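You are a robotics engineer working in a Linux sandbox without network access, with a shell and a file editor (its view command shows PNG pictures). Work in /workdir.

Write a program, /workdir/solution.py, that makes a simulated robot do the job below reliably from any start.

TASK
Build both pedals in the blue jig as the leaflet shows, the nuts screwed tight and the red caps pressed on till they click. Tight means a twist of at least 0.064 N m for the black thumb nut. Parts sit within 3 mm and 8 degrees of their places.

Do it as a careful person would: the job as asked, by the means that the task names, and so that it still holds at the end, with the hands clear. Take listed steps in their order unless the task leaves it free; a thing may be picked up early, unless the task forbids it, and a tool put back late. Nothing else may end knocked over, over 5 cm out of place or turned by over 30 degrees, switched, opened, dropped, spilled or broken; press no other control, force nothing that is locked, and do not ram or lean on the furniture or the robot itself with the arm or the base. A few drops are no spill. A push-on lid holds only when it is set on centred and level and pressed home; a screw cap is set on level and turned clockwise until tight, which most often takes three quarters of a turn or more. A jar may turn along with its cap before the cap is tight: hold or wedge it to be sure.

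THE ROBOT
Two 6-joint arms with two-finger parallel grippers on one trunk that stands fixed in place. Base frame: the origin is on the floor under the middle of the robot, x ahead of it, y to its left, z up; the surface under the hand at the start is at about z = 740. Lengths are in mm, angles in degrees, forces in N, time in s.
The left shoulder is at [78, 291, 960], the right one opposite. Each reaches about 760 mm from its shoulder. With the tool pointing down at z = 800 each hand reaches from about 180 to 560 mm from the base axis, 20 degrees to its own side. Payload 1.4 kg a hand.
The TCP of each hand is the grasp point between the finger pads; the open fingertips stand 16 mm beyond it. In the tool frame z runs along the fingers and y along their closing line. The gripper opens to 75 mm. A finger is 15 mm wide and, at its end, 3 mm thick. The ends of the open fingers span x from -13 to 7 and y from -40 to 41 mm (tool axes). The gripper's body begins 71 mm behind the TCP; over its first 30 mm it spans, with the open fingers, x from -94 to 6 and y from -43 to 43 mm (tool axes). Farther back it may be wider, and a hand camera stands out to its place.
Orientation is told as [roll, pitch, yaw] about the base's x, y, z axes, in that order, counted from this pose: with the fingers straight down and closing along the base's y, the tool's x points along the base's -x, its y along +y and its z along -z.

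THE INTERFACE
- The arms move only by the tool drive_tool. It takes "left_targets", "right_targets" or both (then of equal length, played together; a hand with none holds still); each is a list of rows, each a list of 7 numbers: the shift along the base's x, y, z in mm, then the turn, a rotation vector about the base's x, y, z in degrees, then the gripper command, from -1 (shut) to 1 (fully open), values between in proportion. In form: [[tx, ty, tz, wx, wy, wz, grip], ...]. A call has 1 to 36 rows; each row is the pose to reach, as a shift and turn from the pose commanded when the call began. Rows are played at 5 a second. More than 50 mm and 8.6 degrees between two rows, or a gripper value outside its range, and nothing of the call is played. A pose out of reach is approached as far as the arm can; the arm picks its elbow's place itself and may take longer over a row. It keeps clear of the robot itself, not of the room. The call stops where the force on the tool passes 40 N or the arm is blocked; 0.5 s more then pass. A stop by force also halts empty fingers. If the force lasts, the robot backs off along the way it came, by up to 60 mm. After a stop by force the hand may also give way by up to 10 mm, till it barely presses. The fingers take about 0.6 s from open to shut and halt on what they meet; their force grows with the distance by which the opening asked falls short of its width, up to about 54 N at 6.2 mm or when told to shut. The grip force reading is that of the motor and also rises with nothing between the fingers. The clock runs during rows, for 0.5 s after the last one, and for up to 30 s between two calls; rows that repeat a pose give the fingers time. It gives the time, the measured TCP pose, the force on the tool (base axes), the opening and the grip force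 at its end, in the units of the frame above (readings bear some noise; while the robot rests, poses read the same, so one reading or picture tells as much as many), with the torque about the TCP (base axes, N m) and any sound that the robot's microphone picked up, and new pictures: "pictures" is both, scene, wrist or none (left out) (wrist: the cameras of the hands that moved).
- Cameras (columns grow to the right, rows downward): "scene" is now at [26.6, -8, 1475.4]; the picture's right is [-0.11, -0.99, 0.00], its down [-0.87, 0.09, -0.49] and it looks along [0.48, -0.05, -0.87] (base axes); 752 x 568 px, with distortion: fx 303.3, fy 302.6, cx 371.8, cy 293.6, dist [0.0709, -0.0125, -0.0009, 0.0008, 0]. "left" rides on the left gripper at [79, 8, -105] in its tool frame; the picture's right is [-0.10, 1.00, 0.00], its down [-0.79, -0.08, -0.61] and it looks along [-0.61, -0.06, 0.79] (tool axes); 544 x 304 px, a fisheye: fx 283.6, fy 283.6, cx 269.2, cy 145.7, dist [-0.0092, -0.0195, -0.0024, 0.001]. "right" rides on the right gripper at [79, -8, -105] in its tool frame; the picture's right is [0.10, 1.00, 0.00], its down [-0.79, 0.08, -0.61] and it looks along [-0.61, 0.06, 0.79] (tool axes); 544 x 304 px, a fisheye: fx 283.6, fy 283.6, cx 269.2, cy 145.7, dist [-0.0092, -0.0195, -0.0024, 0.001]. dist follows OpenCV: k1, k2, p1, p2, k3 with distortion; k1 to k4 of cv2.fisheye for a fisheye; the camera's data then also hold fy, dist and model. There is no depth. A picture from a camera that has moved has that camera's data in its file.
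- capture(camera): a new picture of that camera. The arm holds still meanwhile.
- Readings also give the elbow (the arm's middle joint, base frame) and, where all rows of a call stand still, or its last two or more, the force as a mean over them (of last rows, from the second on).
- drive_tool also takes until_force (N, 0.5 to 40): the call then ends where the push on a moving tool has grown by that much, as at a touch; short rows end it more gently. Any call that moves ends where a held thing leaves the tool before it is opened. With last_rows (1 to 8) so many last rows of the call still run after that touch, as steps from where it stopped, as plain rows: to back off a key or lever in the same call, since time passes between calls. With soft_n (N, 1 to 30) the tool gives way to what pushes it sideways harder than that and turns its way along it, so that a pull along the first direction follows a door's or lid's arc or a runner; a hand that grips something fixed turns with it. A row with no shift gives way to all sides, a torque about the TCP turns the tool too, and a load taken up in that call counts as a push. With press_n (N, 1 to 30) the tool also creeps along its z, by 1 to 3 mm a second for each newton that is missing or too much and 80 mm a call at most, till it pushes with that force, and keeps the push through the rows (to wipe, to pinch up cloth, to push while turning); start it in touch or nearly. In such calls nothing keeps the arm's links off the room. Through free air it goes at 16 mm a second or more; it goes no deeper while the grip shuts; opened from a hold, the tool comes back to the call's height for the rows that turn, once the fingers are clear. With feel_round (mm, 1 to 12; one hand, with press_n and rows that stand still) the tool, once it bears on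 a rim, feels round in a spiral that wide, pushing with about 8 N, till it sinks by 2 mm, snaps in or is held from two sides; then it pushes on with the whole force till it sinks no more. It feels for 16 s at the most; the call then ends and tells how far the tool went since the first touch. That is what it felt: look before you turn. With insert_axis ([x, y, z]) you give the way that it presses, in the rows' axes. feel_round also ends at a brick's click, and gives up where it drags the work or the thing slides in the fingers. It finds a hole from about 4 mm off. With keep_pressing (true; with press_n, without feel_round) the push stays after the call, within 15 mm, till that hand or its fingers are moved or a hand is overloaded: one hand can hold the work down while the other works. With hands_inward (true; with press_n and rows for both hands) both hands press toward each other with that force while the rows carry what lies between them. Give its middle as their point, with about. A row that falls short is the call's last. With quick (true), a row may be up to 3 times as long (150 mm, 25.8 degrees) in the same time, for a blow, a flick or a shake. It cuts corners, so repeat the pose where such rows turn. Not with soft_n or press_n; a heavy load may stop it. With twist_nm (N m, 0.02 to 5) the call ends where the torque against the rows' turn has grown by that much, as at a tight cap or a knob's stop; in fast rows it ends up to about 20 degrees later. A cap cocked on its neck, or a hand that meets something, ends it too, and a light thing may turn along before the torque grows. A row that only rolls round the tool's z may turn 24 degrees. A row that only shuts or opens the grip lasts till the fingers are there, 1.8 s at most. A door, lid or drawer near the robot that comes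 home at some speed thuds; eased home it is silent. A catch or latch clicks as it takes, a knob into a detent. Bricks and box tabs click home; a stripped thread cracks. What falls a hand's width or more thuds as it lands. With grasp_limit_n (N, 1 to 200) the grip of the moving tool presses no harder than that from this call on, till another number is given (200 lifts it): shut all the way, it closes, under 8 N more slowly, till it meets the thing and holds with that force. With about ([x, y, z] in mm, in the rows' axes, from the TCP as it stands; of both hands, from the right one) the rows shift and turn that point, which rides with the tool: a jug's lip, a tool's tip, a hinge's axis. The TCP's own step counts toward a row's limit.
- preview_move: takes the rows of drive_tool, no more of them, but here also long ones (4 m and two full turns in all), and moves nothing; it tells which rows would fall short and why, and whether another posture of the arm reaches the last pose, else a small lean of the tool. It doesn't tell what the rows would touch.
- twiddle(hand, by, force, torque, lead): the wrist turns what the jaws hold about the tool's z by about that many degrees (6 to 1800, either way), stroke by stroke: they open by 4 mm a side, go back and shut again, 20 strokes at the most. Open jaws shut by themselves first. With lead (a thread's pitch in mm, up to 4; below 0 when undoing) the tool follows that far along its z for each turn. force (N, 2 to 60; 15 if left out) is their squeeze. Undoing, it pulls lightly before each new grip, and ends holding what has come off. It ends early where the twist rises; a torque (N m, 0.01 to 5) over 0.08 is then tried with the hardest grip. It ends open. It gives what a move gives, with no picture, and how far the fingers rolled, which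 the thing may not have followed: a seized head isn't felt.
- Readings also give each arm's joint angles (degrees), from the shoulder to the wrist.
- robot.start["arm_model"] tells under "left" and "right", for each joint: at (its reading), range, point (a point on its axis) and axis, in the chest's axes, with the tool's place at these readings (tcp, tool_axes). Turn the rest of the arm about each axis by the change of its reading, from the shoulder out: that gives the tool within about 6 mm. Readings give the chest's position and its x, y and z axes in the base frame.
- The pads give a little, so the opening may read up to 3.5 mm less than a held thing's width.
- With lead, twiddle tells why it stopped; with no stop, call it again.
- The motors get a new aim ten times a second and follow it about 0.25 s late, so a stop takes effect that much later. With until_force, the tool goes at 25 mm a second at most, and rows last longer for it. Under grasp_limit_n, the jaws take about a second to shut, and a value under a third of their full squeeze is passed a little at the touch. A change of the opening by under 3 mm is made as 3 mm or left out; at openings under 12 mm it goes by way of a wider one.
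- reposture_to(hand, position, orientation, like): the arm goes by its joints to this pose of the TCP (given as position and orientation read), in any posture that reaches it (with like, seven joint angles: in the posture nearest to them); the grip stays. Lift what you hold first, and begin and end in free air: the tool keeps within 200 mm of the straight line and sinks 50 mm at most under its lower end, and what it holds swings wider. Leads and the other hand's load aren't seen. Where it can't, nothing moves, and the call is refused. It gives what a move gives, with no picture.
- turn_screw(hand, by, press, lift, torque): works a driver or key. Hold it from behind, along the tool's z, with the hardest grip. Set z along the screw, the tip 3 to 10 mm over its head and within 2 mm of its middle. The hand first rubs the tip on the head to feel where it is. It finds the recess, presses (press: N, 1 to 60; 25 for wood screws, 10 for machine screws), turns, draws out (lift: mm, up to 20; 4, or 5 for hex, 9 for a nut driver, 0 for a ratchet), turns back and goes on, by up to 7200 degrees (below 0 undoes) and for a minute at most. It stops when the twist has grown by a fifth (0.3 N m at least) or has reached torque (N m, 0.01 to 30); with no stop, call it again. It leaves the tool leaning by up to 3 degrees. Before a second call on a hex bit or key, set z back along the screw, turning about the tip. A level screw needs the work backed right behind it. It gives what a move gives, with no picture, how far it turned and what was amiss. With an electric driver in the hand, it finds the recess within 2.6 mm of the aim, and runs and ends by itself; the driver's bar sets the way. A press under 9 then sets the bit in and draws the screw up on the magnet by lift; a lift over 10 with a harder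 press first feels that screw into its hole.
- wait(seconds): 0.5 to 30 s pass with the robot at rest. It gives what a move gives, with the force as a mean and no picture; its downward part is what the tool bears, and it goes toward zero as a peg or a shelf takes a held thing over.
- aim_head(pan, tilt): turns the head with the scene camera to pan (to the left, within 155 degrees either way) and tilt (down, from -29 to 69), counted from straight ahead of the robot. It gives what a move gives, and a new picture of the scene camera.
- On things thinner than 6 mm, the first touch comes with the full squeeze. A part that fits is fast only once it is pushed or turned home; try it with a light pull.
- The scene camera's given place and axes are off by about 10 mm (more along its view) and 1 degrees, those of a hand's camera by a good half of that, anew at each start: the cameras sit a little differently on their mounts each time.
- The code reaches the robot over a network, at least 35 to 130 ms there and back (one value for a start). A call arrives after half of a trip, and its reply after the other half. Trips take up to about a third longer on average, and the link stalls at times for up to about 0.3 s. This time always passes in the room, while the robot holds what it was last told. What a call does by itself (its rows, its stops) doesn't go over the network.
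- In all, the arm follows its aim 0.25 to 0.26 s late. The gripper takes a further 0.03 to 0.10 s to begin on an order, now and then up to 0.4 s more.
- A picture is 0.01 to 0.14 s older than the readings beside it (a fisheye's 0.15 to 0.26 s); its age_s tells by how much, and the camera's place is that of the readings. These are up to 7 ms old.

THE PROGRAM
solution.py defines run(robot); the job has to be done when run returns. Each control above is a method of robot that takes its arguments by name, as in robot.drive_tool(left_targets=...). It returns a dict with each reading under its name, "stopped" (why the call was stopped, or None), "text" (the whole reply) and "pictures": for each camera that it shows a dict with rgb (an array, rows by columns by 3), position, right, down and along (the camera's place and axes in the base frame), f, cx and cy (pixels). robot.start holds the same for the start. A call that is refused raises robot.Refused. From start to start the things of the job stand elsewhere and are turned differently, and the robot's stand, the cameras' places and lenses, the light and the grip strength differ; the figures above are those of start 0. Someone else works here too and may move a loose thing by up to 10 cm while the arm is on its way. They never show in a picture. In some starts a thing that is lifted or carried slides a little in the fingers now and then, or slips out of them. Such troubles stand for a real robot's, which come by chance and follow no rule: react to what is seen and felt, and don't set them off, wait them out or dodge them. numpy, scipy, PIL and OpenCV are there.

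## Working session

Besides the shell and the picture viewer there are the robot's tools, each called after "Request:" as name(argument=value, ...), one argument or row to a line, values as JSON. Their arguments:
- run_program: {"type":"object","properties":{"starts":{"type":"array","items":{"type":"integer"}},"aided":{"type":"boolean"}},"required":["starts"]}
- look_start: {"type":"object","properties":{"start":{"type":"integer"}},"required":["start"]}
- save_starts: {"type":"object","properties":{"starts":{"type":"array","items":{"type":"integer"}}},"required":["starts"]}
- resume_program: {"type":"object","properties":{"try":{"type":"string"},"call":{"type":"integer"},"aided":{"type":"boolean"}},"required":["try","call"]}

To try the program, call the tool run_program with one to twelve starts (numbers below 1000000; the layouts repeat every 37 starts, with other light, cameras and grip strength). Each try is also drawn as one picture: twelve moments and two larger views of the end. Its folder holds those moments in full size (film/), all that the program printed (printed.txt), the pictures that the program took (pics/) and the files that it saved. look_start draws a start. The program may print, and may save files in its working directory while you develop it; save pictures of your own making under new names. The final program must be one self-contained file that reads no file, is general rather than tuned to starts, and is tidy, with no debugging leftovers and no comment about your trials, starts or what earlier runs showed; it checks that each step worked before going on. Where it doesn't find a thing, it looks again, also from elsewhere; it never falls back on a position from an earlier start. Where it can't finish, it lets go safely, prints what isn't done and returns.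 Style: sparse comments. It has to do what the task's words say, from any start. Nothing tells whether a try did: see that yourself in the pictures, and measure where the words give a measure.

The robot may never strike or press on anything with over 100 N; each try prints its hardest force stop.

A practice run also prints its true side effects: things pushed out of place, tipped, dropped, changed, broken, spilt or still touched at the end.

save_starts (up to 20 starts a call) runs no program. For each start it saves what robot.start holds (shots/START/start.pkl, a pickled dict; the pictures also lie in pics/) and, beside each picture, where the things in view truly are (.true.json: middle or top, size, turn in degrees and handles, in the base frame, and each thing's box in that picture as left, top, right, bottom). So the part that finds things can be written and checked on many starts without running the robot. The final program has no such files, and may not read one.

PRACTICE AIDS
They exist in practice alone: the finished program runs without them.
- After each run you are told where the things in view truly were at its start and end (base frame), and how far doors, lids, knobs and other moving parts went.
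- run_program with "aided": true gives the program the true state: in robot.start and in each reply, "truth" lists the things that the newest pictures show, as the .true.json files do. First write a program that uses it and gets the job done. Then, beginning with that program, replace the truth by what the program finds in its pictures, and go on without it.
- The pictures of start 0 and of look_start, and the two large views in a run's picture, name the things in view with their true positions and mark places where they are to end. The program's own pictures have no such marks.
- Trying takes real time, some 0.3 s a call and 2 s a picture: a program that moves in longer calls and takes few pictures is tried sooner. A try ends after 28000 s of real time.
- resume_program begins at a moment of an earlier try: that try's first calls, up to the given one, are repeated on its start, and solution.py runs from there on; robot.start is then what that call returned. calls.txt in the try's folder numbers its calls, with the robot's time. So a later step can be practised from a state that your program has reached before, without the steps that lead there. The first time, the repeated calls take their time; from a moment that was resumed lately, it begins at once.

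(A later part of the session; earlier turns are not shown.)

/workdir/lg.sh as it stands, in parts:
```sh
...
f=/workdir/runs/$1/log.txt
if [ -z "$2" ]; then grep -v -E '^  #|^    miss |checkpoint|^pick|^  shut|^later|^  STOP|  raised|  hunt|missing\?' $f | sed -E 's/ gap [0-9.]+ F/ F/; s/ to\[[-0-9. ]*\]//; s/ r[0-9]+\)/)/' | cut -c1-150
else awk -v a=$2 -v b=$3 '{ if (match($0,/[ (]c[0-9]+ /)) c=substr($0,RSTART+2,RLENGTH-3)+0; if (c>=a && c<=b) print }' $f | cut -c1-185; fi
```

Request:
run_program(
  starts=[1,4,19,13],
  aided=true,
)

```text
start 1: the program crashed; ended at 414 s after 222 calls; force stops 0; side effects: none; picture: runs/020_start1/film.png
truly, at the start (base frame, mm): pedal spindle middle [435.0, 205.0, 814.0], turned -90.0 degrees; green shaft seal middle [332.0, 80.0, 764.0], turned -90.0 degrees; large pedal bearing middle [332.0, -30.0, 765.0], turned -90.0 degrees; pedal body middle [536.0, 207.0, 792.0], turned 7.0 degrees; small pedal bearing middle [332.0, 135.0, 765.0], turned -90.0 degrees; brass bush middle [332.0, 25.0, 766.0], turned -90.0 degrees; amber reflector middle [420.0, 90.0, 782.0], turned -90.0 degrees; amber reflector middle [420.0, 145.0, 782.0], turned -90.0 degrees; pedal spindle middle [435.0, -355.0, 814.0], turned -90.0 degrees; green shaft seal middle [332.0, -230.0, 764.0], turned -90.0 degrees; large pedal bearing middle [332.0, -120.0, 765.0], turned -90.0 degrees; pedal body middle [321.0, -388.0, 792.0], turned -11.0 degrees; small pedal bearing middle [332.0, -285.0, 765.0], turned -90.0 degrees; brass bush middle [332.0, -175.0, 766.0], turned -90.0 degrees; amber reflector middle [420.0, -240.0, 782.0], turned -90.0 degrees; amber reflector middle [420.0, -295.0, 782.0], turned -90.0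 degrees
truly, at the end (base frame, mm): pedal spindle middle [481.0, -10.0, 816.0], turned -150.0 degrees; pedal body middle [482.0, -10.0, 820.0], turned -90.0 degrees; small pedal bearing middle [332.0, 135.0, 765.0], turned -90.0 degrees; brass bush middle [332.0, 25.0, 766.0], turned -90.0 degrees; amber reflector middle [420.0, 90.0, 782.0], turned -90.0 degrees; amber reflector middle [420.0, 145.0, 782.0], turned -90.0 degrees; pedal spindle middle [435.0, -355.0, 814.0], turned -90.0 degrees; green shaft seal middle [332.0, -230.0, 764.0], turned -90.0 degrees; large pedal bearing middle [332.0, -120.0, 765.0], turned -90.0 degrees; pedal body middle [321.0, -388.0, 792.0], turned -11.0 degrees; small pedal bearing middle [332.0, -285.0, 765.0], turned -90.0 degrees; brass bush middle [332.0, -175.0, 766.0], turned -90.0 degrees; amber reflector middle [420.0, -240.0, 782.0], turned -90.0 degrees; amber reflector middle [420.0, -295.0, 782.0], turned -90.0 degrees; red dust cap middle [409.0, -5.0, 766.0], turned -46.0 degrees; black thumb nut middle [332.0, -340.0, 767.0], turned -90.0 degrees
Trying again: the left hand did not get through: None
Trying again: the left hand did not get through: None
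Giving up: the left hand did not get through: None
Traceback (most recent call last):
  File "solution.py", line 2282, in run
    withdraw(cell)
    ^^^^^^^^
NameError: name 'withdraw' is not defined

start 4: the program crashed; ended at 657 s after 355 calls; force stops 0; side effects: none; picture: runs/020_start4/film.png
truly, at the start (base frame, mm): pedal spindle middle [435.0, 305.0, 814.0], turned -90.0 degrees; green shaft seal middle [332.0, 180.0, 764.0], turned -90.0 degrees; large pedal bearing middle [332.0, 70.0, 765.0], turned -90.0 degrees; pedal body middle [512.0, 240.0, 796.0], turned -90.0 degrees; small pedal bearing middle [332.0, 235.0, 765.0], turned -90.0 degrees; brass bush middle [332.0, 125.0, 766.0], turned -90.0 degrees; amber reflector middle [420.0, 190.0, 782.0], turned -90.0 degrees; amber reflector middle [420.0, 245.0, 782.0], turned -90.0 degrees; pedal spindle middle [435.0, -255.0, 814.0], turned -90.0 degrees; green shaft seal middle [332.0, -130.0, 764.0], turned -90.0 degrees; large pedal bearing middle [332.0, -20.0, 765.0], turned -90.0 degrees; pedal body middle [487.0, -156.0, 793.0], turned 140.0 degrees; small pedal bearing middle [332.0, -185.0, 765.0], turned -90.0 degrees; brass bush middle [332.0, -75.0, 766.0], turned -90.0 degrees; amber reflector middle [420.0, -140.0, 782.0], turned -90.0 degrees; amber reflector middle [420.0, -195.0, 782.0], turned -90.0 degrees
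truly, at the end (base frame, mm): pedal spindle middle [435.0, 305.0, 814.0], turned -90.0 degrees; green shaft seal middle [332.0, 180.0, 764.0], turned -90.0 degrees; large pedal bearing middle [331.0, 70.0, 765.0], turned -90.0 degrees; pedal body middle [512.0, 240.0, 796.0], turned -90.0 degrees; small pedal bearing middle [332.0, 235.0, 765.0], turned -90.0 degrees; brass bush middle [332.0, 125.0, 766.0], turned -90.0 degrees; amber reflector middle [420.0, 190.0, 782.0], turned -90.0 degrees; amber reflector middle [420.0, 245.0, 782.0], turned -90.0 degrees; pedal spindle middle [478.0, -41.0, 816.0], turned -90.0 degrees; pedal body middle [475.0, -41.0, 830.0], turned 53.0 degrees; small pedal bearing middle [331.0, -185.0, 765.0], turned -90.0 degrees; brass bush middle [331.0, -75.0, 766.0], turned -90.0 degrees; amber reflector middle [419.0, -140.0, 782.0], turned -90.0 degrees; amber reflector middle [419.0, -195.0, 782.0], turned -90.0 degrees; black thumb nut middle [332.0, 290.0, 767.0], turned -90.0 degrees; red dust cap middle [525.0, 334.0, 766.0], turned 136.0 degrees
Trying again: the body did not reach its seat
Trying again: the right hand did not get through: None
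Giving up: the right hand did not get through: None
Traceback (most recent call last):
  File "solution.py", line 2282, in run
    withdraw(cell)
    ^^^^^^^^
NameError: name 'withdraw' is not defined

start 19: the program crashed; ended at 941 s after 469 calls; force stops 0; side effects: none; picture: runs/020_start19/film.png
truly, at the start (base frame, mm): pedal spindle middle [485.0, 305.0, 814.0], turned -90.0 degrees; green shaft seal middle [382.0, 180.0, 764.0], turned -90.0 degrees; large pedal bearing middle [382.0, 70.0, 765.0], turned -90.0 degrees; pedal body middle [597.0, 175.0, 792.0], turned 90.0 degrees; small pedal bearing middle [382.0, 235.0, 765.0], turned -90.0 degrees; brass bush middle [382.0, 125.0, 766.0], turned -90.0 degrees; amber reflector middle [470.0, 190.0, 782.0], turned -90.0 degrees; amber reflector middle [470.0, 245.0, 782.0], turned -90.0 degrees; pedal spindle middle [485.0, -255.0, 814.0], turned -90.0 degrees; green shaft seal middle [382.0, -130.0, 764.0], turned -90.0 degrees; large pedal bearing middle [382.0, -20.0, 765.0], turned -90.0 degrees; pedal body middle [437.0, -14.0, 792.0], turned -109.0 degrees; small pedal bearing middle [382.0, -185.0, 765.0], turned -90.0 degrees; brass bush middle [382.0, -75.0, 766.0], turned -90.0 degrees; amber reflector middle [470.0, -140.0, 782.0], turned -90.0 degrees; amber reflector middle [470.0, -195.0, 782.0], turned -90.0 degrees
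truly, at the end (base frame, mm): pedal body middle [525.0, 91.0, 820.0], turned 91.0 degrees; amber reflector middle [468.0, 191.0, 782.0], turned -90.0 degrees; amber reflector middle [468.0, 246.0, 782.0], turned -90.0 degrees; pedal spindle middle [483.0, -254.0, 814.0], turned -90.0 degrees; green shaft seal middle [380.0, -129.0, 764.0], turned -90.0 degrees; large pedal bearing middle [380.0, -19.0, 765.0], turned -90.0 degrees; pedal body middle [435.0, -13.0, 792.0], turned -109.0 degrees; small pedal bearing middle [380.0, -184.0, 765.0], turned -90.0 degrees; brass bush middle [380.0, -74.0, 766.0], turned -90.0 degrees; amber reflector middle [468.0, -139.0, 782.0], turned -90.0 degrees; amber reflector middle [468.0, -194.0, 782.0], turned -90.0 degrees; black thumb nut middle [380.0, 291.0, 767.0], turned -90.0 degrees; red dust cap middle [525.0, 91.0, 870.0], turned -62.0 degrees; black thumb nut middle [380.0, -239.0, 767.0], turned -90.0 degrees; red dust cap middle [326.0, -306.0, 754.0], turned 173.0 degrees; pedal jig middle [526.0, 28.0, 773.0], turned -89.0 degrees
Trying again: the body slipped out of the fingers
Traceback (most recent call last):
  File "solution.py", line 2282, in run
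    withdraw(cell)
    ^^^^^^^^
NameError: name 'withdraw' is not defined

start 13: the program crashed; ended at 611 s after 338 calls; force stops 0; side effects: none; picture: runs/020_start13/film.png
truly, at the start (base frame, mm): pedal spindle middle [385.0, 305.0, 814.0], turned -90.0 degrees; green shaft seal middle [282.0, 180.0, 764.0], turned -90.0 degrees; large pedal bearing middle [282.0, 70.0, 765.0], turned -90.0 degrees; pedal body middle [328.0, 172.0, 792.0], turned 92.0 degrees; small pedal bearing middle [282.0, 235.0, 765.0], turned -90.0 degrees; brass bush middle [282.0, 125.0, 766.0], turned -90.0 degrees; amber reflector middle [370.0, 190.0, 782.0], turned -90.0 degrees; amber reflector middle [370.0, 245.0, 782.0], turned -90.0 degrees; pedal spindle middle [385.0, -255.0, 814.0], turned -90.0 degrees; green shaft seal middle [282.0, -130.0, 764.0], turned -90.0 degrees; large pedal bearing middle [282.0, -20.0, 765.0], turned -90.0 degrees; pedal body middle [432.0, -276.0, 792.0], turned 75.0 degrees; small pedal bearing middle [282.0, -185.0, 765.0], turned -90.0 degrees; brass bush middle [282.0, -75.0, 766.0], turned -90.0 degrees; amber reflector middle [370.0, -140.0, 782.0], turned -90.0 degrees; amber reflector middle [370.0, -195.0, 782.0], turned -90.0 degrees
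truly, at the end (base frame, mm): pedal body middle [433.0, 89.0, 820.0], turned 90.0 degrees; amber reflector middle [370.0, 190.0, 782.0], turned -90.0 degrees; amber reflector middle [370.0, 245.0, 782.0], turned -90.0 degrees; pedal spindle middle [385.0, -255.0, 814.0], turned -90.0 degrees; green shaft seal middle [282.0, -130.0, 764.0], turned -90.0 degrees; large pedal bearing middle [282.0, -20.0, 765.0], turned -90.0 degrees; pedal body middle [432.0, -276.0, 792.0], turned 75.0 degrees; small pedal bearing middle [282.0, -185.0, 765.0], turned -90.0 degrees; brass bush middle [282.0, -75.0, 766.0], turned -90.0 degrees; amber reflector middle [370.0, -140.0, 782.0], turned -90.0 degrees; amber reflector middle [370.0, -195.0, 782.0], turned -90.0 degrees; black thumb nut middle [282.0, 290.0, 767.0], turned -90.0 degrees; red dust cap middle [433.0, 89.0, 870.0], turned -118.0 degrees; black thumb nut middle [282.0, -240.0, 767.0], turned -90.0 degrees; red dust cap middle [341.0, -41.0, 766.0], turned -105.0 degrees; pedal jig middle [432.0, 25.0, 773.0], turned -90.0 degrees
Traceback (most recent call last):
  File "solution.py", line 2282, in run
    withdraw(cell)
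    ^^^^^^^^
NameError: name 'withdraw' is not defined
```

```bash
cd /workdir; for s in 1 4 19 13; do echo "== $s"; grep -A1 -h -E '^TRIAL|TROUBLE' runs/020_start$s/log.txt | grep -E '^TRIAL|TROUBLE|^       ' | sed -E 's/ r[0-9]+\)/)/; s/gap [0-9.]+ //' | cut -c1-200 | head -44; done
```

```text
== 1
TRIAL body pulse OK [0.4 0.0] 6.2 [1.4] t3 F[-5.0 3.0 -2.3] lag[-0.8 -0.3 -0.8] (c103 t203)
TRIAL body direct [0.5 -0.2] 2.8
TRIAL body lean OK [-0.1 0.2] 6.2 [1.6] t3 F[7.2 -3.9 0.1] lag[0.2 0.5 -0.6] (c108 t212)
TRIAL body wobble OK [0.4 0.2] 6.7 [1.6] t3 F[1.8 -1.5 -0.3] lag[-0.6 -0.9 -1.1] (c111 t218)
TRIAL body feel2 OK [0.3 -0.5] 5.6 [-1.1] t18 F[2.6 -2.0 8.7] lag[0.0 0.0 0.0] (c117 t242)
TRIAL body direct [0.3 -0.4] -0.2
TRIAL body direct [0.4 -0.2] -0.7
TRIAL body direct [-0.6 0.2] -0.4
TRIAL body direct [0.6 0.2] -0.5
TRIAL body direct [-0.9 0.5] -0.1
TRIAL body direct [-0.6 0.3] -0.4
TRIAL body direct [0.1 -0.5] -0.1
TRIAL body direct [-0.2 0.0] -0.1
TRIAL body direct [-0.7 -0.1] -0.2
TRIAL body direct [0.3 0.2] -0.4
TRIAL body direct [-0.4 -0.3] -0.2
TRIAL body direct [0.3 -0.4] -0.7
TRIAL body direct [-0.3 -0.2] -0.8
TRIAL body direct [0.2 -0.4] -0.7
TRIAL body direct [-0.6 -0.1] -0.4
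TRIAL body direct [-0.5 -0.1] -0.3
TRIAL body direct [0.8 0.2] -0.5
TRIAL body direct [-0.4 -0.5] -0.6
TRIAL body direct [0.2 0.3] -0.6
TRIAL body direct [-0.6 0.5] -0.2
TRIAL body direct [0.2 0.3] -0.2
TRIAL body direct [0.5 0.4] -0.4
TRIAL body direct [-0.9 -0.5] -0.4
TRIAL body direct [0.1 -0.0] -0.3
TRIAL body direct [0.2 0.5] -0.2
TRIAL body direct [-0.9 -0.3] -0.4
TRIAL body direct [0.0 0.3] -0.0
TRIAL body direct [0.9 0.3] -0.5
TRIAL body direct [0.7 0.5] -0.8
TRIAL body direct [0.4 0.2] -0.9
TRIAL body direct [-0.2 0.5] -0.8
TRIAL body direct [-0.5 -0.2] -1.0
TRIAL body direct [-0.4 -0.3] -1.1
TRIAL body direct [-0.6 -0.1] -0.9
TRIAL body direct [0.4 -0.3] -0.8
TRIAL body direct [-0.4 -0.3] -0.7
TRIAL body direct [0.4 0.5] -1.0
TRIAL body direct [0.6 -0.4] -0.7
TRIAL body direct [0.9 0.5] -0.7
== 4
TRIAL body feel4 OK [-0.4 0.2] 5.5 [3.6] t18 F[0.9 0.6 10.4] lag[0.0 0.0 0.0] (c101 t238)
TRIAL body direct [0.2 0.2] 3.4
TRIAL body direct [0.7 0.1] 3.6
TRIAL body direct [0.7 0.1] 4.0
TRIAL body direct [-0.5 -0.1] 4.7
TRIAL body direct [0.1 -0.3] 4.5
TRIAL body direct [0.2 -0.4] 4.4
TRIAL body direct [-0.1 0.5] 4.4
TRIAL body direct [0.0 0.2] 4.4
TRIAL body direct [0.2 -0.3] 4.5
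TRIAL body direct [-0.8 0.0] 4.3
TRIAL body direct [0.7 0.4] 4.5
TRIAL body direct [-0.4 0.3] 4.6
TRIAL body direct [0.6 0.1] 4.5
TRIAL body direct [0.6 0.3] 4.7
TRIAL body direct [0.3 0.3] 4.6
TRIAL body direct [0.7 -0.2] 4.3
TRIAL body direct [-0.7 -0.4] 4.8
TRIAL body direct [0.9 0.0] 4.7
TRIAL body direct [0.2 0.0] 4.4
TRIAL body direct [0.1 -0.1] 4.7
TRIAL body direct [0.1 0.5] 4.6
TRIAL body direct [0.7 -0.3] 4.6
TRIAL body direct [-0.7 -0.4] 4.5
TRIAL body direct [-0.2 0.3] 4.5
TRIAL body direct [0.3 0.5] 4.4
TRIAL body direct [-0.1 -0.3] 4.7
TRIAL body direct [-0.7 -0.1] 4.3
TRIAL body direct [0.5 -0.5] 4.6
TRIAL body direct [-0.2 -0.5] 4.5
TRIAL body direct [-0.2 -0.2] 4.5
TRIAL body direct [0.5 0.5] 4.3
TRIAL body direct [0.5 0.3] 4.4
TRIAL body direct [0.6 -0.5] 4.6
TRIAL body direct [-0.6 0.5] 4.5
TRIAL body direct [0.8 0.5] 4.6
TRIAL body direct [-0.8 0.0] 4.4
TRIAL body direct [-0.6 0.0] 4.4
TRIAL body direct [-0.3 0.3] 4.4
TRIAL body direct [-0.6 -0.3] 4.4
TRIAL body direct [0.7 0.2] 4.8
TRIAL body direct [0.8 -0.3] 4.5
TRIAL body direct [0.7 -0.3] 4.5
TRIAL body direct [0.4 0.3] 4.4
== 19
TRIAL body feel2 OK [-0.3 -0.2] 6.9 [-0.8] t18 F[-0.8 0.4 7.7] lag[0.0 0.0 0.0] (c103 t217)
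TRIAL body direct [0.2 0.5] -0.8
TRIAL body direct [-0.5 0.5] -0.8
TRIAL body direct [-0.0 0.2] -0.9
TRIAL body direct [0.1 -0.0] -0.9
TRIAL body direct [0.5 -0.2] -0.8
TRIAL body direct [-0.8 -0.0] -1.1
TRIAL body direct [-0.0 0.4] -0.9
TRIAL body direct [-0.9 0.5] -1.3
TRIAL body direct [0.4 0.4] -1.1
TRIAL body direct [-0.7 0.4] -1.5
TRIAL body direct [0.7 -0.1] -1.1
TRIAL body direct [-0.5 -0.2] -12.9
TRIAL body direct [0.9 -0.4] -0.9
TRIAL body direct [-0.6 0.3] 1.5
TRIAL body direct [-0.5 -0.3] 1.6
TRIAL body lean no [0.6 -0.2] 7.9 [10.6 11.5 12.4] t10 F[11.8 -4.1 0.5] lag[-9.0 -0.0 5.3] (c146 t294)
TRIAL body raster no [-0.7 0.4] 7.5 [9.5 12.3 11.7] t10 F[9.2 -3.9 1.6] lag[-4.4 -0.0 4.8] (c151 t308)
       []
TRIAL body feel4 OK [0.3 -0.2] 7.9 [3.9] t18 F[0.6 0.0 8.4] lag[0.0 0.0 0.0] (c155 t332)
TRIAL body direct [0.6 0.2] -3.2
TRIAL body direct [-0.1 0.1] 2.4
TRIAL body pulse no [-0.9 -0.4] 5.7 [6.8 6.6 6.4] t10 F[3.3 -0.3 5.3] lag[-6.7 0.8 1.5] (c166 t360)
TRIAL body twist no [-0.7 -0.0] 6.1 [6.8 6.1 6.5] t10 F[7.8 -3.3 7.0] lag[-5.8 1.4 1.1] (c171 t375)
TRIAL body wobble no [-0.2 0.5] 7.6 [6.5 6.3 6.5] t10 F[11.0 -4.6 3.4] lag[-7.6 1.0 -0.3] (c176 t391)
TRIAL body spiral no [0.4 0.3] 17.4 [22.3 22.8 22.1] t10 F[1.7 0.0 11.5] lag[-6.8 0.2 5.1] (c183 t412)
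TRIAL body lean no [-0.6 0.5] 17.3 [22.0 22.2 21.2] t10 F[0.3 -1.2 9.8] lag[-4.5 -0.1 4.1] (c188 t428)
TRIAL body spiral no [-0.7 -0.1] 17.1 [21.1 21.2 21.3] t10 F[0.6 0.0 8.1] lag[-4.4 -1.3 4.3] (c193 t442)
       []
TRIAL body feel2 no [-0.7 0.2] 13.5 [15.3] t18 F[1.4 -1.0 7.8] lag[0.0 0.0 0.0] (c197 t466)
TROUBLE the body slipped out of the fingers (c203 t478)
TRIAL body feel2 no [-0.3 -0.2] 8.4 [8.4] t18 F[4.0 -0.7 6.6] lag[0.0 0.0 0.0] (c236 t564)
TRIAL body lean OK [0.2 0.5] 6.4 [2.0] t3 F[3.0 -1.4 8.6] lag[-0.6 1.0 -0.2] (c239 t570)
TRIAL body direct [-0.5 0.5] 1.4
TRIAL body direct [-0.0 0.2] 1.3
TRIAL body direct [0.1 -0.0] 0.1
TRIAL body direct [0.5 -0.2] 0.4
TRIAL body direct [-0.8 -0.0] 0.8
TRIAL body direct [-0.0 0.4] 1.1
TRIAL body direct [-0.9 0.5] 0.4
TRIAL body direct [0.4 0.4] 0.0
TRIAL body direct [-0.7 0.4] 0.5
TRIAL body direct [0.7 -0.1] 0.8
TRIAL body direct [-0.5 -0.2] 0.2
== 13
TRIAL body direct [0.7 -0.5] 3.5
TRIAL body direct [-0.1 -0.1] 3.2
TRIAL body direct [0.7 -0.4] 3.3
TRIAL body feel4 OK [0.9 0.1] 5.7 [0.5] t5 F[0.2 -0.4 2.4] lag[0.0 0.0 0.0] (c103 t221)
TRIAL body direct [0.4 -0.3] 1.7
TRIAL body pulse OK [0.4 -0.5] 5.4 [0.5] t3 F[2.7 -1.4 1.3] lag[1.4 -1.0 -0.8] (c110 t233)
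TRIAL body raster no [-0.4 -0.5] 5.6 [5.1 5.1 5.3] t10 F[0.3 -1.2 10.6] lag[1.6 -1.0 3.8] (c115 t246)
TRIAL body spiral no [-0.6 -0.4] 5.9 [5.3 5.6 5.6] t10 F[-3.4 1.6 7.1] lag[0.1 -0.7 3.6] (c120 t259)
TRIAL body lean no [-0.5 -0.0] 5.6 [5.7 5.9 5.4] t10 F[0.7 0.1 10.7] lag[3.1 -1.8 3.9] (c127 t273)
       []
TRIAL body feel2 OK [-0.3 -0.4] 5.9 [1.1] t18 F[0.6 -0.3 0.2] lag[0.0 0.0 0.0] (c131 t294)
TRIAL body direct [0.4 -0.1] 1.9
TRIAL body direct [-0.5 0.5] 2.9
TRIAL body direct [-0.9 -0.5] 2.0
TRIAL body direct [-0.4 -0.0] 2.3
TRIAL body direct [0.2 -0.5] 2.2
TRIAL body direct [0.7 -0.2] 0.3
TRIAL body direct [0.5 0.3] 1.9
TRIAL body direct [-0.9 0.1] 2.7
TRIAL body direct [0.1 0.4] 1.8
TRIAL body direct [-0.1 -0.4] 1.5
TRIAL body direct [-0.1 -0.5] 2.1
TRIAL body direct [0.1 -0.3] 2.2
TRIAL body direct [0.1 0.5] 1.6
TRIAL body direct [-0.8 0.3] 1.5
TRIAL body direct [0.4 0.1] 0.7
TRIAL body direct [-0.0 0.1] 3.1
TRIAL body direct [0.5 -0.1] 0.8
TRIAL body direct [0.0 -0.1] 1.3
TRIAL body direct [-0.1 -0.5] 0.9
TRIAL body direct [0.0 0.3] 2.9
TRIAL body direct [-0.0 0.4] 2.9
TRIAL body direct [0.7 -0.4] 1.5
TRIAL body direct [0.4 0.3] 0.5
TRIAL body direct [0.6 0.2] 1.4
TRIAL body direct [-0.7 0.1] 1.4
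TRIAL body direct [0.8 -0.1] 1.2
TRIAL body direct [-0.2 -0.1] 1.5
TRIAL body direct [-0.9 -0.5] 2.0
TRIAL body direct [0.7 -0.5] 1.7
TRIAL body direct [0.5 -0.3] 1.7
TRIAL body direct [0.7 -0.2] 1.4
TRIAL body direct [-0.5 -0.1] 2.7
TRIAL body direct [-0.1 -0.4] 1.7
```

```bash
cd /workdir && for s in 1 4; do echo "== $s"; grep -v 'TRIAL body direct' runs/020_start$s/log.txt | awk '/TRIAL body feel/{f=1} f' | sed -E 's/ r[0-9]+\)/)/' | cut -c1-175 | head -48; done; cat o1.txt | sort -k7 | head -70
```

```text
== 1
TRIAL body feel2 OK [0.3 -0.5] 5.6 [-1.1] t18 gap 25.5 F[2.6 -2.0 8.7] lag[0.0 0.0 0.0] (c117 t242)
  #38 c126 l 1098 0.90 e[0.1 0.2 -0.1][-0.1 0.0 0.0] | body 367 0.52 d[-3.5 -0.0 1.5][-0.1 -2.9 -0.2] | spindle 23 0.48 d[0.0 0.1 -0.0][-0.6 0.3 -0.0]
  #39 c136 l 1098 0.91 e[0.1 -0.3 0.6][-0.0 -0.0 -0.0] | body 362 0.54 d[-1.9 -0.0 0.9][-0.0 -1.6 -0.1] | spindle 24 0.28 d[0.0 -0.0 0.0][0.3 -0.0 -0.0]
  #40 c146 l 1090 0.91 e[0.3 -0.4 0.1][-0.1 0.0 -0.0] | body 365 0.50 d[-0.4 0.1 0.2][-0.1 -0.3 -0.1] | spindle 22 0.23 d[0.0 0.0 -0.0][-0.1 0.1 0.0]
  #41 c156 l 1088 0.91 e[0.2 -0.6 0.1][-0.1 0.0 0.0] | body 364 0.52 d[-0.3 -0.0 -0.0][0.0 -0.3 -0.0] | spindle 22 0.36 d[0.0 0.0 -0.0][-0.1 0.0 -0.0]
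  #42 c166 l 1089 0.91 e[0.3 -0.8 0.3][-0.1 -0.0 -0.0] | body 366 0.52 d[-0.5 0.0 0.2][-0.1 -0.4 -0.0] | spindle 22 0.23 d[0.0 0.0 -0.0][-0.1 0.0 -0.0]
  #43 c176 l 1075 0.89 e[0.6 -0.4 0.4][-0.1 0.0 -0.0] | body 363 0.51 d[-0.3 0.0 0.0][-0.0 -0.3 -0.0] | spindle 20 0.20 d[0.0 -0.0 0.0][0.0 0.0 -0.0]
  #44 c186 l 1070 0.91 e[0.4 -0.6 -0.2][-0.1 0.0 -0.0] | body 363 0.50 d[-0.2 0.0 0.1][-0.0 -0.1 -0.0] | spindle 21 0.33 d[-0.0 -0.0 0.0][0.0 -0.0 0.0]
  #45 c196 l 1062 0.90 e[0.3 -0.9 -0.1][-0.1 0.1 -0.1] | body 356 0.51 d[-0.1 -0.0 0.2][0.0 -0.1 -0.0] | spindle 20 0.25 d[-0.0 -0.0 -0.0][0.1 -0.1 0.0]
  #46 c206 l 1070 0.89 e[0.4 -1.0 0.1][-0.1 -0.0 -0.1] | body 359 0.49 d[-0.4 -0.0 0.1][0.1 -0.3 0.0] | spindle 21 0.29 d[0.0 -0.0 0.0][0.0 0.0 -0.0]
  #47 c218 l 1078 0.89 e[0.7 -0.6 1.1][-0.1 0.1 -0.1]
  in seat body [-1.4 0.8 0.7] 0.53 342 True
== checkpoint (c219 t396) {'drive_tool': 1075, 'aim_head': 3, 'capture': 79}
route small bearing l(0,20)(-45,20) g[0.0 3.0] d12 to[149.8 64.0] 1.2  (c219 t396)
pick small bearing [0.0 210.0 10.0] l(0,20)(-45,20) g[0.0 3.0] d12 to[149.8 64.0] (c219 t396)
  raised: the left hand did not get through: None
TROUBLE the left hand did not get through: None (c220 t401)
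route small bearing r(0,20)(30,20) g[0.0 3.0] d12 to[149.8 64.0] 1.3  (c220 t401)
pick small bearing [0.0 210.0 10.0] r(0,20)(30,20) g[0.0 3.0] d12 to[149.8 64.0] (c220 t401)
  raised: the left hand did not get through: None
TROUBLE the left hand did not get through: None (c221 t406)
route small bearing l(0,20)(-45,20) g[0.0 3.0] d12 to[149.8 64.0] 3.2  (c221 t406)
pick small bearing [0.0 210.0 10.0] l(0,20)(-45,20) g[0.0 3.0] d12 to[149.8 64.0] (c221 t406)
  raised: the left hand did not get through: None
TROUBLE the left hand did not get through: None (c222 t414)
  raised: a step failed 3 times
Stopped a step failed 3 times
== 4
TRIAL body feel4 OK [-0.4 0.2] 5.5 [3.6] t18 gap 25.4 F[0.9 0.6 10.4] lag[0.0 0.0 0.0] (c101 t238)
  #34 c110 r 1057 0.87 e[0.8 0.4 0.5][0.1 -0.2 -0.1] | body 390 0.60 d[-0.1 0.2 -0.1][-0.3 -0.0 -0.3] | spindle 16 0.38 d[-0.0 0.0 0.0][-0.1 -0.1 0.0]
  #35 c120 r 1052 0.87 e[0.4 0.7 0.1][0.1 -0.2 0.0] | body 386 0.60 d[0.0 0.0 -0.1][-0.0 -0.0 -0.1] | spindle 16 0.44 d[0.0 -0.0 -0.0][0.1 0.1 -0.0]
  #36 c130 r 1052 0.89 e[0.1 0.7 0.3][0.0 -0.1 0.0] | body 387 0.60 d[-0.1 -0.0 0.1][0.0 -0.1 -0.0] | spindle 16 0.38 d[-0.0 0.0 0.0][-0.1 -0.1 0.0]
  #37 c140 r 1052 0.90 e[0.3 0.6 0.2][0.1 -0.1 -0.0] | body 386 0.59 d[-0.1 -0.0 0.1][-0.0 -0.1 -0.1] | spindle 16 0.41 d[0.0 -0.0 0.0][0.1 0.0 -0.0]
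  #38 c150 r 1045 0.89 e[0.2 0.7 0.1][0.1 -0.1 0.0] | body 387 0.61 d[0.1 0.0 -0.1][-0.1 0.1 -0.1] | spindle 17 0.18 d[-0.0 0.0 -0.0][-0.1 -0.1 0.0]
  #39 c160 r 1058 0.89 e[0.4 0.5 0.2][0.1 -0.1 -0.0] | body 391 0.61 d[0.1 0.0 -0.0][-0.0 0.1 0.0] | spindle 16 0.38 d[0.0 -0.0 -0.0][0.1 0.1 -0.0]
  #40 c170 r 1060 0.89 e[0.3 0.6 0.2][0.0 -0.1 -0.0] | body 400 0.60 d[0.1 0.0 -0.1][-0.1 0.1 -0.1] | spindle 16 0.44 d[0.0 0.0 0.0][-0.0 0.0 -0.0]
  #41 c180 r 1066 0.89 e[0.3 0.3 -0.0][0.0 -0.1 -0.0] | body 404 0.60 d[-0.1 -0.0 -0.0][0.0 -0.1 -0.0] | spindle 16 0.44 d[0.0 -0.0 -0.0][0.1 0.0 0.0]
  #42 c190 r 1068 0.89 e[0.3 0.5 0.1][0.1 -0.1 0.0] | body 406 0.59 d[0.2 -0.0 -0.0][0.0 0.2 -0.1] | spindle 16 0.50 d[-0.0 0.0 0.0][-0.0 -0.0 -0.0]
  #43 c200 r 1069 0.89 e[0.4 0.5 0.4][0.1 -0.1 -0.0] | body 407 0.60 d[0.0 0.0 -0.0][-0.0 0.0 -0.0] | spindle 16 0.43 d[0.0 -0.0 -0.0][0.0 0.0 -0.0]
  #44 c212 r 1084 0.85 e[-0.4 1.4 0.8][0.2 -0.0 0.2]
    missing? body [149.8 -64.0 28.0] 424 0.07 1
  in seat body [-0.0 0.0 0.0] 0.30 169 False
  #45 c216 r 657 0.74 e[0.1 -0.9 -1.1][-0.2 -0.0 -0.2]
  in seat body [0.7 -0.9 9.3] 0.33 241 True
  raised: the body did not reach its seat
TROUBLE the body did not reach its seat (c216 t411)
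route body r(40,25)(45,25) g[0.0 71.0] d0 to[149.8 -64.0] 0.6  (c216 t411)
pick body [150.6 -64.7 37.3] r(40,25)(45,25) g[0.0 71.0] d0 to[149.8 -64.0] (c216 t411)
  #46 c219 r 1024 0.88 e[0.4 -0.7 -0.1][-0.1 -0.0 -0.1] | body 356 0.32 d[-0.2 0.1 -0.1][0.3 -0.2 0.9]
  #47 c221 r 1099 0.88 e[0.2 0.1 0.3][0.0 0.0 0.0] | body 420 0.27 d[0.2 -0.1 0.1][-0.3 0.1 1.3]
    miss -1.7 -0.3 0.3 [0.1 0.2 -1.5] gap 35.1 F[-0.4 -0.1 1.1] lag[-1.3 -0.7 0.1]
  shut gap 25.8 F[3.2 1.9 2.3] lag[-0.6 -0.6 -1.2]
  #48 c224 r 964 0.88 e[0.3 -0.9 -0.7][0.0 0.1 -0.1] | body 424 0.22 d[1.2 -0.6 -0.9][-0.6 0.8 -2.0]
  #49 c227 r 972 0.88 e[-0.1 0.1 -0.6][-0.0 0.0 -0.0] | body 432 0.23 d[0.2 -0.1 -0.2][-0.6 0.1 -1.5] | spindle 22 0.99 d[-0.0 0.0 0.0][-0.1 -0.1 0.0]
    miss -3.2 -1.2 -3.6 [-0.6 0.8 1.5] gap 25.8 F[3.5 1.4 0.6] lag[-2.1 -2.7 -3.2]
  #50 c229 r 970 0.89 e[-0.2 -0.1 -0.1][0.0 0.0 -0.0] | body 433 0.24 d[-0.1 -0.0 -0.1][0.1 -0.2 0.2] | spindle 22 0.91 d[-0.0 0.0 -0.0][0.1 0.1 0.0]
    miss -3.0 0.0 -2.6 [-0.2 0.7 -0.1] gap 25.8 F[-1.3 -1.2 -3.3] lag[-2.0 -1.5 -2.6]
  #51 c231 r 965 0.88 e[0.2 0.2 -0.1][0.1 -0.0 0.0] | body 433 0.24 d[0.0 0.0 0.0][-0.1 0.0 -0.1] | spindle 21 0.90 d[0.0 -0.0 0.0][-0.0 -0.1 0.0]
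    miss -0.9 -0.5 -0.9 [-0.1 0.4 0.0] gap 25.8 F[-3.2 -2.0 -3.0] lag[-0.8 -1.2 -0.9]
  edge 96 at 88.7 [-2.0 -0.6] gap 25.8 F[2.2 1.1 -0.5] lag[-1.1 -1.4 -1.4]
  edge 89 at 81.0 [-2.6 -0.6] gap 25.8 F[3.0 1.2 -0.6] lag[-1.6 -1.6 -2.0]
  lowered [-1.2 -1.4 18.9] gap 25.8 F[-0.8 0.1 0.3] lag[-1.4 -0.7 0.2]
== checkpoint (c234 t444) {'drive_tool': 1164, 'aim_head': 2, 'capture': 110}
  #52 c237 r 1091 0.85 e[0.2 -0.4 -0.2][-0.1 -0.1 -0.1] | body 408 0.26 d[-1.4 0.7 1.0][0.8 -0.7 2.9] | spindle 8 0.38 d[0.1 -0.1 -0.0][0.4 0.4 -0.0]
       []
TRIAL body feel4 OK [-0.4 0.2] 7.8 [5.7] t18 gap 25.6 F[-0.7 0.5 8.9] lag[0.0 0.0 0.0] (c240 t468)
  #53 c249 r 1077 0.84 e[0.4 1.7 0.9][0.2 -0.2 0.2] | body 408 0.22 d[-1.9 -0.2 -1.7][-0.1 -0.9 -0.5] | spindle 12 0.23 d[0.0 -0.0 -0.0][0.0 0.1 0.0]
TRIAL body wobble OK [-0.5 -0.1] 5.8 [1.4] t3 gap 25.4 F[4.8 1.2 10.1] lag[-0.2 1.0 -0.3] (c251 t486)
  #54 c260 r 1036 0.82 e[0.3 1.0 0.1][0.0 -0.1 0.1] | body 363 0.12 d[-3.7 -0.4 2.6][1.7 -2.9 3.4] | spindle 16 0.19 d[-0.1 0.1 0.0][-0.4 -0.5 -0.0]
  #55 c270 r 1016 0.87 e[0.6 0.5 0.0][0.0 -0.1 -0.0] | body 375 0.13 d[-1.5 -0.3 0.9][0.9 -1.2 2.2] | spindle 22 0.19 d[0.1 -0.0 -0.0][0.3 0.3 0.0]
  #56 c280 r 969 0.84 e[0.7 0.8 0.2][0.0 -0.1 0.1] | body 374 0.12 d[-0.4 0.4 -0.1][-0.3 -0.2 0.2] | spindle 23 0.24 d[0.0 -0.0 -0.0][0.1 0.1 0.0]
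  #57 c290 r 938 0.86 e[0.2 0.9 -0.0][0.1 -0.1 0.1] | body 362 0.13 d[2.9 -0.2 -0.9][0.6 2.1 1.4] | spindle 20 0.11 d[0.0 -0.0 -0.0][0.2 0.2 -0.0]
  #58 c300 r 931 0.85 e[0.6 0.8 0.1][-0.0 -0.1 0.1] | body 365 0.12 d[-1.3 -1.5 -0.3][1.1 -0.1 0.2] | spindle 18 0.21 d[0.0 -0.0 -0.0][0.2 0.3 0.0]
  #59 c310 r 919 0.85 e[0.8 0.9 0.0][0.1 -0.1 0.1] | body 357 0.14 d[0.5 -0.4 -1.3][0.7 0.9 0.6] | spindle 21 0.12 d[-0.0 0.0 -0.0][-0.2 -0.3 -0.0]
  #60 c320 r 890 0.85 e[0.6 1.0 0.4][0.0 -0.1 0.1] | body 351 0.10 d[-0.5 0.2 -0.1][-0.4 -0.1 -0.2] | spindle 21 0.23 d[-0.1 0.1 0.0][-0.4 -0.5 0.0]
  #61 c330 r 905 0.84 e[1.0 0.9 0.2][-0.0 -0.2 0.1] | body 353 0.10 d[-1.8 0.0 0.4][0.0 -1.2 -0.2] | spindle 19 0.05 d[-0.0 0.0 0.0][-0.1 -0.2 0.0]
81
5.3 7.9 (170, 45, 45) 1 [ 0.35 49.27] [ 0.43 47.13]
5.3 7.6 (170, 45, 45) 1 [ 0.39 51.08] [ 0.47 53.33]
4.95 6.9 (170, 45, 45) 1 [ 0.39 57.35] [ 0.39 63.67]
5.3 7.2 (170, 45, 45) 1 [ 0.39 58.73] [ 0.41 66.47]
4.6 7.2 (170, 45, 45) 1 [ 0.41 50.96] [ 0.42 58.93]
5.3 7.9 (170, 45, 45) 0 [ 0.42 45.81] [ 0.47 46.53]
4.95 7.2 (170, 45, 45) 1 [ 0.42 53.31] [ 0.42 62.2 ]
4.95 7.6 (170, 45, 45) 1 [ 0.43 45.12] [ 0.5  48.87]
5.3 7.9 (110, 28, 25) 1 [ 0.43 49.35] [ 0.51 47.2 ]
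4.95 6.9 (170, 45, 45) 0 [ 0.43 56.38] [ 0.44 61.93]
5.3 7.2 (170, 45, 45) 0 [ 0.44 57.12] [ 0.46 65.  ]
4.95 6.9 (110, 28, 25) 1 [ 0.44 57.46] [ 0.44 63.67]
5.3 7.2 (110, 28, 25) 1 [ 0.44 58.77] [ 0.47 66.6 ]
5.3 7.9 (170, 45, 45) 2 [ 0.45 45.81] [ 0.49 46.73]
4.95 6.9 (170, 45, 45) 2 [ 0.45 56.69] [ 0.46 61.93]
5.3 7.6 (170, 45, 45) 0 [ 0.46 47.5 ] [ 0.53 51.93]
4.6 7.2 (170, 45, 45) 0 [ 0.46 49.08] [ 0.46 57.07]
5.3 7.2 (170, 45, 45) 2 [ 0.46 56.88] [ 0.49 64.87]
5.3 7.6 (170, 45, 45) 2 [ 0.47 47.42] [ 0.55 52.2 ]
4.6 7.2 (170, 45, 45) 2 [ 0.47 48.88] [ 0.48 57.  ]
4.95 6.9 (110, 28, 25) 0 [ 0.47 56.58] [ 0.49 62.  ]
5.3 7.9 (70, 16, 14) 1 [ 0.48 49.19] [ 0.55 47.33]
4.6 7.2 (110, 28, 25) 1 [ 0.48 50.73] [ 0.48 59.2 ]
5.3 7.6 (110, 28, 25) 1 [ 0.48 51.08] [ 0.56 53.27]
4.95 7.2 (170, 45, 45) 0 [ 0.48 51.46] [ 0.47 60.6 ]
4.95 6.9 (70, 16, 14) 1 [ 0.48 57.38] [ 0.48 63.87]
5.3 7.2 (70, 16, 14) 1 [ 0.48 58.85] [ 0.5  66.67]
4.95 7.6 (170, 45, 45) 0 [ 0.49 41.58] [ 0.54 47.4 ]
4.95 7.2 (110, 28, 25) 1 [ 0.49 53.35] [ 0.48 62.2 ]
4.95 6.9 (110, 28, 25) 2 [ 0.49 56.81] [ 0.5  61.87]
5.3 7.2 (110, 28, 25) 0 [ 0.49 56.96] [ 0.52 64.8 ]
4.95 7.2 (170, 45, 45) 2 [ 0.5  51.27] [ 0.51 60.53]
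4.95 6.9 (70, 16, 14) 2 [ 0.5  56.92] [ 0.53 61.93]
4.95 7.6 (170, 45, 45) 2 [ 0.51 41.42] [ 0.56 47.6 ]
4.95 7.6 (110, 28, 25) 1 [ 0.51 45.08] [ 0.58 49.07]
5.3 7.9 (110, 28, 25) 0 [ 0.51 45.92] [ 0.56 46.87]
4.6 7.2 (110, 28, 25) 0 [ 0.51 49.08] [ 0.52 57.27]
4.6 7.2 (70, 16, 14) 1 [ 0.51 50.77] [ 0.52 59.07]
5.3 7.2 (110, 28, 25) 2 [ 0.51 56.81] [ 0.53 64.8 ]
4.95 6.9 (70, 16, 14) 0 [ 0.51 57.58] [ 0.51 61.93]
5.3 7.9 (110, 28, 25) 2 [ 0.52 45.88] [ 0.57 46.8 ]
4.6 7.2 (110, 28, 25) 2 [ 0.52 49.  ] [ 0.53 57.27]
5.3 7.9 (70, 16, 14) 0 [ 0.52 49.23] [ 0.6  46.87]
5.3 7.6 (110, 28, 25) 0 [ 0.53 47.62] [ 0.6  51.93]
4.6 7.2 (70, 16, 14) 2 [ 0.53 49.08] [ 0.56 57.27]
5.3 7.6 (70, 16, 14) 1 [ 0.53 51.08] [ 0.61 53.33]
4.95 7.2 (110, 28, 25) 0 [ 0.53 51.5 ] [ 0.53 60.47]
4.95 7.2 (70, 16, 14) 1 [ 0.53 53.27] [ 0.52 62.13]
5.3 7.2 (70, 16, 14) 2 [ 0.53 56.92] [ 0.56 64.87]
5.3 7.2 (70, 16, 14) 0 [ 0.53 58.58] [ 0.54 64.73]
4.6 7.2 (70, 16, 14) 0 [ 0.54 50.62] [ 0.54 57.13]
4.95 7.2 (110, 28, 25) 2 [ 0.54 51.38] [ 0.55 60.33]
5.3 7.6 (110, 28, 25) 2 [ 0.55 47.54] [ 0.62 52.07]
4.95 7.6 (110, 28, 25) 0 [ 0.56 41.62] [ 0.63 47.6 ]
4.95 7.6 (70, 16, 14) 1 [ 0.56 44.81] [ 0.62 49.2 ]
5.3 7.9 (70, 16, 14) 2 [ 0.56 45.77] [ 0.59 46.8 ]
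4.95 7.2 (70, 16, 14) 0 [ 0.56 53.19] [ 0.56 60.27]
4.95 7.2 (70, 16, 14) 2 [ 0.57 51.54] [ 0.58 60.27]
4.95 7.6 (110, 28, 25) 2 [ 0.58 41.54] [ 0.64 47.53]
5.3 7.6 (70, 16, 14) 2 [ 0.58 47.65] [ 0.64 51.8 ]
5.3 7.6 (70, 16, 14) 0 [ 0.58 50.85] [ 0.63 51.73]
4.95 7.6 (70, 16, 14) 0 [ 0.59 44.81] [ 0.67 47.67]
4.95 7.6 (70, 16, 14) 2 [ 0.61 41.46] [ 0.68 47.67]
```

```bash
cd /workdir && for s in 13 19; do echo "== $s"; grep -v 'TRIAL body' runs/020_start$s/log.txt | awk '/route small/{f=1} f' | grep -v -E '^  #|^    miss|checkpoint|^pick|shut' | sed -E 's/ r[0-9]+\)/)/' | cut -c1-165 | head -52; done;  grep -h -E 'route seal|in seat seal|push seal' runs/020_*/log.txt | cut -c1-100
```

```text
== 13
route small bearing l(60,15)(-45,15) g[0.0 3.0] d12 to[149.8 64.0] 0.9  (c221 t425)
  edge 22 at 16.4 [-1.2 0.3] gap 16.2 F[-0.7 -0.2 -0.1] lag[-0.6 1.5 0.4]
  lowered [-0.5 0.7 12.8] gap 16.2 F[-0.6 -1.4 7.0] lag[-0.2 1.4 2.3]
  in seat small bearing [-0.3 -0.1 0.1] 0.84 29 True
route bush l(-120,15)(-90,15) g[0.0 4.0] d6 to[149.8 64.0] 1.0  (c241 t460)
  edge 16 at 10.6 [0.2 0.4] gap 12.2 F[0.0 0.5 0.4] lag[0.2 0.3 0.0]
  lowered [0.4 0.3 10.6] gap 12.2 F[0.0 0.5 0.4] lag[0.2 0.3 0.0]
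       []
TRIAL bush feel4 no [0.4 0.1] 6.1 [5.8] t18 gap 12.2 F[2.7 -2.2 9.7] lag[0.0 0.0 0.0] (c266 t510)
TRIAL bush direct [0.6 -0.4] 4.7
TRIAL bush direct [-0.1 -0.1] 4.6
TRIAL bush direct [0.6 -0.4] 4.6
TRIAL bush direct [0.8 0.1] 4.9
TRIAL bush pulse no [0.4 -0.2] 5.1 [4.7 4.7 4.6] t10 gap 12.2 F[-4.2 1.5 14.8] lag[0.2 -0.2 3.6] (c281 t536)
TRIAL bush direct [0.4 -0.4] 4.7
TRIAL bush direct [-0.3 -0.4] 5.0
    SLID [-2.0 0.0 1.8][-0.2 -4.4 0.2] 0.72
TRIAL bush direct [-0.5 -0.4] 3.7
TRIAL bush direct [-0.4 -0.0] 3.8
TRIAL bush direct [-0.3 -0.3] 3.6
TRIAL bush direct [0.4 -0.1] 3.8
  in seat bush [-0.3 0.5 -1.4] 0.39 44 True
route cap l(15,10)(-30,10) g[0.0 15.0] d3 to[149.8 64.0] 0.0  (c301 t563)
  edge 23 at 16.1 [1.3 0.6] gap 24.8 F[5.1 -3.5 0.0] lag[1.8 0.6 -1.1]
  edge 7 at 3.0 [0.7 0.5] gap 24.8 F[3.5 -2.0 4.7] lag[0.3 -0.3 1.3]
  lowered [0.8 0.1 3.0] gap 24.8 F[3.5 -2.0 4.7] lag[0.3 -0.3 1.3]
  in seat cap [0.4 -0.2 1.0] 0.81 93 True
push cap left (-30,10) h 1.0 (c329 t600)
  TEXT c334 heard: snap
  press 6 [-0.5 -0.2 0.5][-0.1 0.0 0.0] gap 13.8 F[-3.5 3.1 7.1] lag[0.8 -1.8 3.4] snap
  in seat cap [0.6 -0.5 -1.0] 0.91 51 True
== 19
route small bearing l(0,20)(-30,20) g[0.0 3.0] d12 to[149.8 64.0] 1.2  (c349 t758)
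  edge 22 at 14.6 [-1.3 -0.8] gap 16.1 F[2.7 -0.9 2.5] lag[-1.1 -0.7 -1.5]
  lowered [-0.2 -0.0 14.4] gap 16.1 F[-2.8 1.0 5.2] lag[-0.2 -0.0 3.7]
  in seat small bearing [0.0 -0.0 -0.0] 0.30 66 False
  in seat small bearing [-0.0 -0.0 -0.0] 0.54 14 True
route bush l(0,20)(0,20) g[0.0 4.0] d9 to[149.8 64.0] 1.1  (c374 t795)
  edge 16 at 11.3 [-0.8 0.2] gap 12.0 F[0.6 0.3 1.1] lag[-0.3 0.1 0.5]
  lowered [-0.7 0.5 11.3] gap 12.0 F[0.6 0.3 1.1] lag[-0.3 0.1 0.5]
TRIAL bush direct [-0.4 0.4] 4.7
TRIAL bush direct [-0.2 -0.2] 4.9
       []
TRIAL bush feel4 no [0.2 0.5] 5.2 [4.8] t18 gap 12.0 F[3.2 -0.4 9.8] lag[0.0 0.0 0.0] (c399 t846)
TRIAL bush direct [-0.5 0.5] 4.4
TRIAL bush direct [-0.0 0.2] 3.2
TRIAL bush direct [0.1 -0.0] 3.5
TRIAL bush direct [0.4 -0.2] 3.5
TRIAL bush direct [-0.7 -0.0] 3.9
TRIAL bush direct [-0.0 0.4] 2.7
TRIAL bush direct [-0.8 0.5] 3.6
TRIAL bush direct [0.3 0.4] 3.4
TRIAL bush direct [-0.7 0.4] 4.1
  in seat bush [0.1 -0.0 0.4] 0.62 31 True
route cap l(0,20)(-15,20) g[0.0 15.0] d3 to[149.8 64.0] 0.3  (c427 t886)
  edge 23 at 18.4 [-0.1 0.5] gap 24.8 F[0.0 0.2 -0.2] lag[0.4 0.7 1.2]
  edge 7 at 3.8 [0.3 -0.2] gap 24.8 F[-3.2 1.6 2.6] lag[0.5 -0.6 1.8]
  lowered [0.2 -0.3 3.6] gap 24.8 F[-3.2 1.6 2.6] lag[0.5 -0.6 1.8]
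  in seat cap [0.3 0.0 1.5] 0.38 96 True
push cap left (-15,20) h 1.5 (c456 t924)
  press 6 [2.3 -0.5 2.0][-0.3 -0.6 0.1] gap 8.5 F[-3.0 1.2 4.5] lag[5.1 -2.6 5.7] 
  press 10 [2.1 -0.4 1.3][-0.2 -0.3 0.2] gap 8.5 F[-2.9 0.7 7.3] lag[8.5 -3.8 8.8] 
  TEXT c465 heard: snap
  press 14 [2.0 -0.1 -0.5][-0.2 -0.4 0.3] gap 8.5 F[-2.5 1.5 11.9] lag[12.1 -4.3 10.8] snap
  in seat cap [0.6 -0.2 -0.4] 0.98 63 True
route seal l(-45,35)(-30,35) g[0.0 2.0] d8 to[149.8 64.0] 3.8  (c43 t94 r110)
  in seat seal [-0.0 0.0 0.0] 0.30 0 False
  in seat seal [0.1 0.1 -0.4] 0.79 33 True
route seal l(-120,-10)(-135,-10) g[0.0 2.0] d4 to[149.8 64.0] 3.5  (c43 t103 r114)
  in seat seal [-0.0 0.0 -0.3] 0.47 49 True
route seal l(45,35)(30,35) g[0.0 2.0] d8 to[149.8 64.0] 3.8  (c45 t99 r107)
  in seat seal [0.1 -0.1 0.1] 0.30 0 True
route seal r(135,-15)(135,-15) g[0.0 2.0] d8 to[149.8 -64.0] 3.4  (c52 t123 r142)
  in seat seal [-0.1 -0.2 -0.1] 0.32 118 True
```

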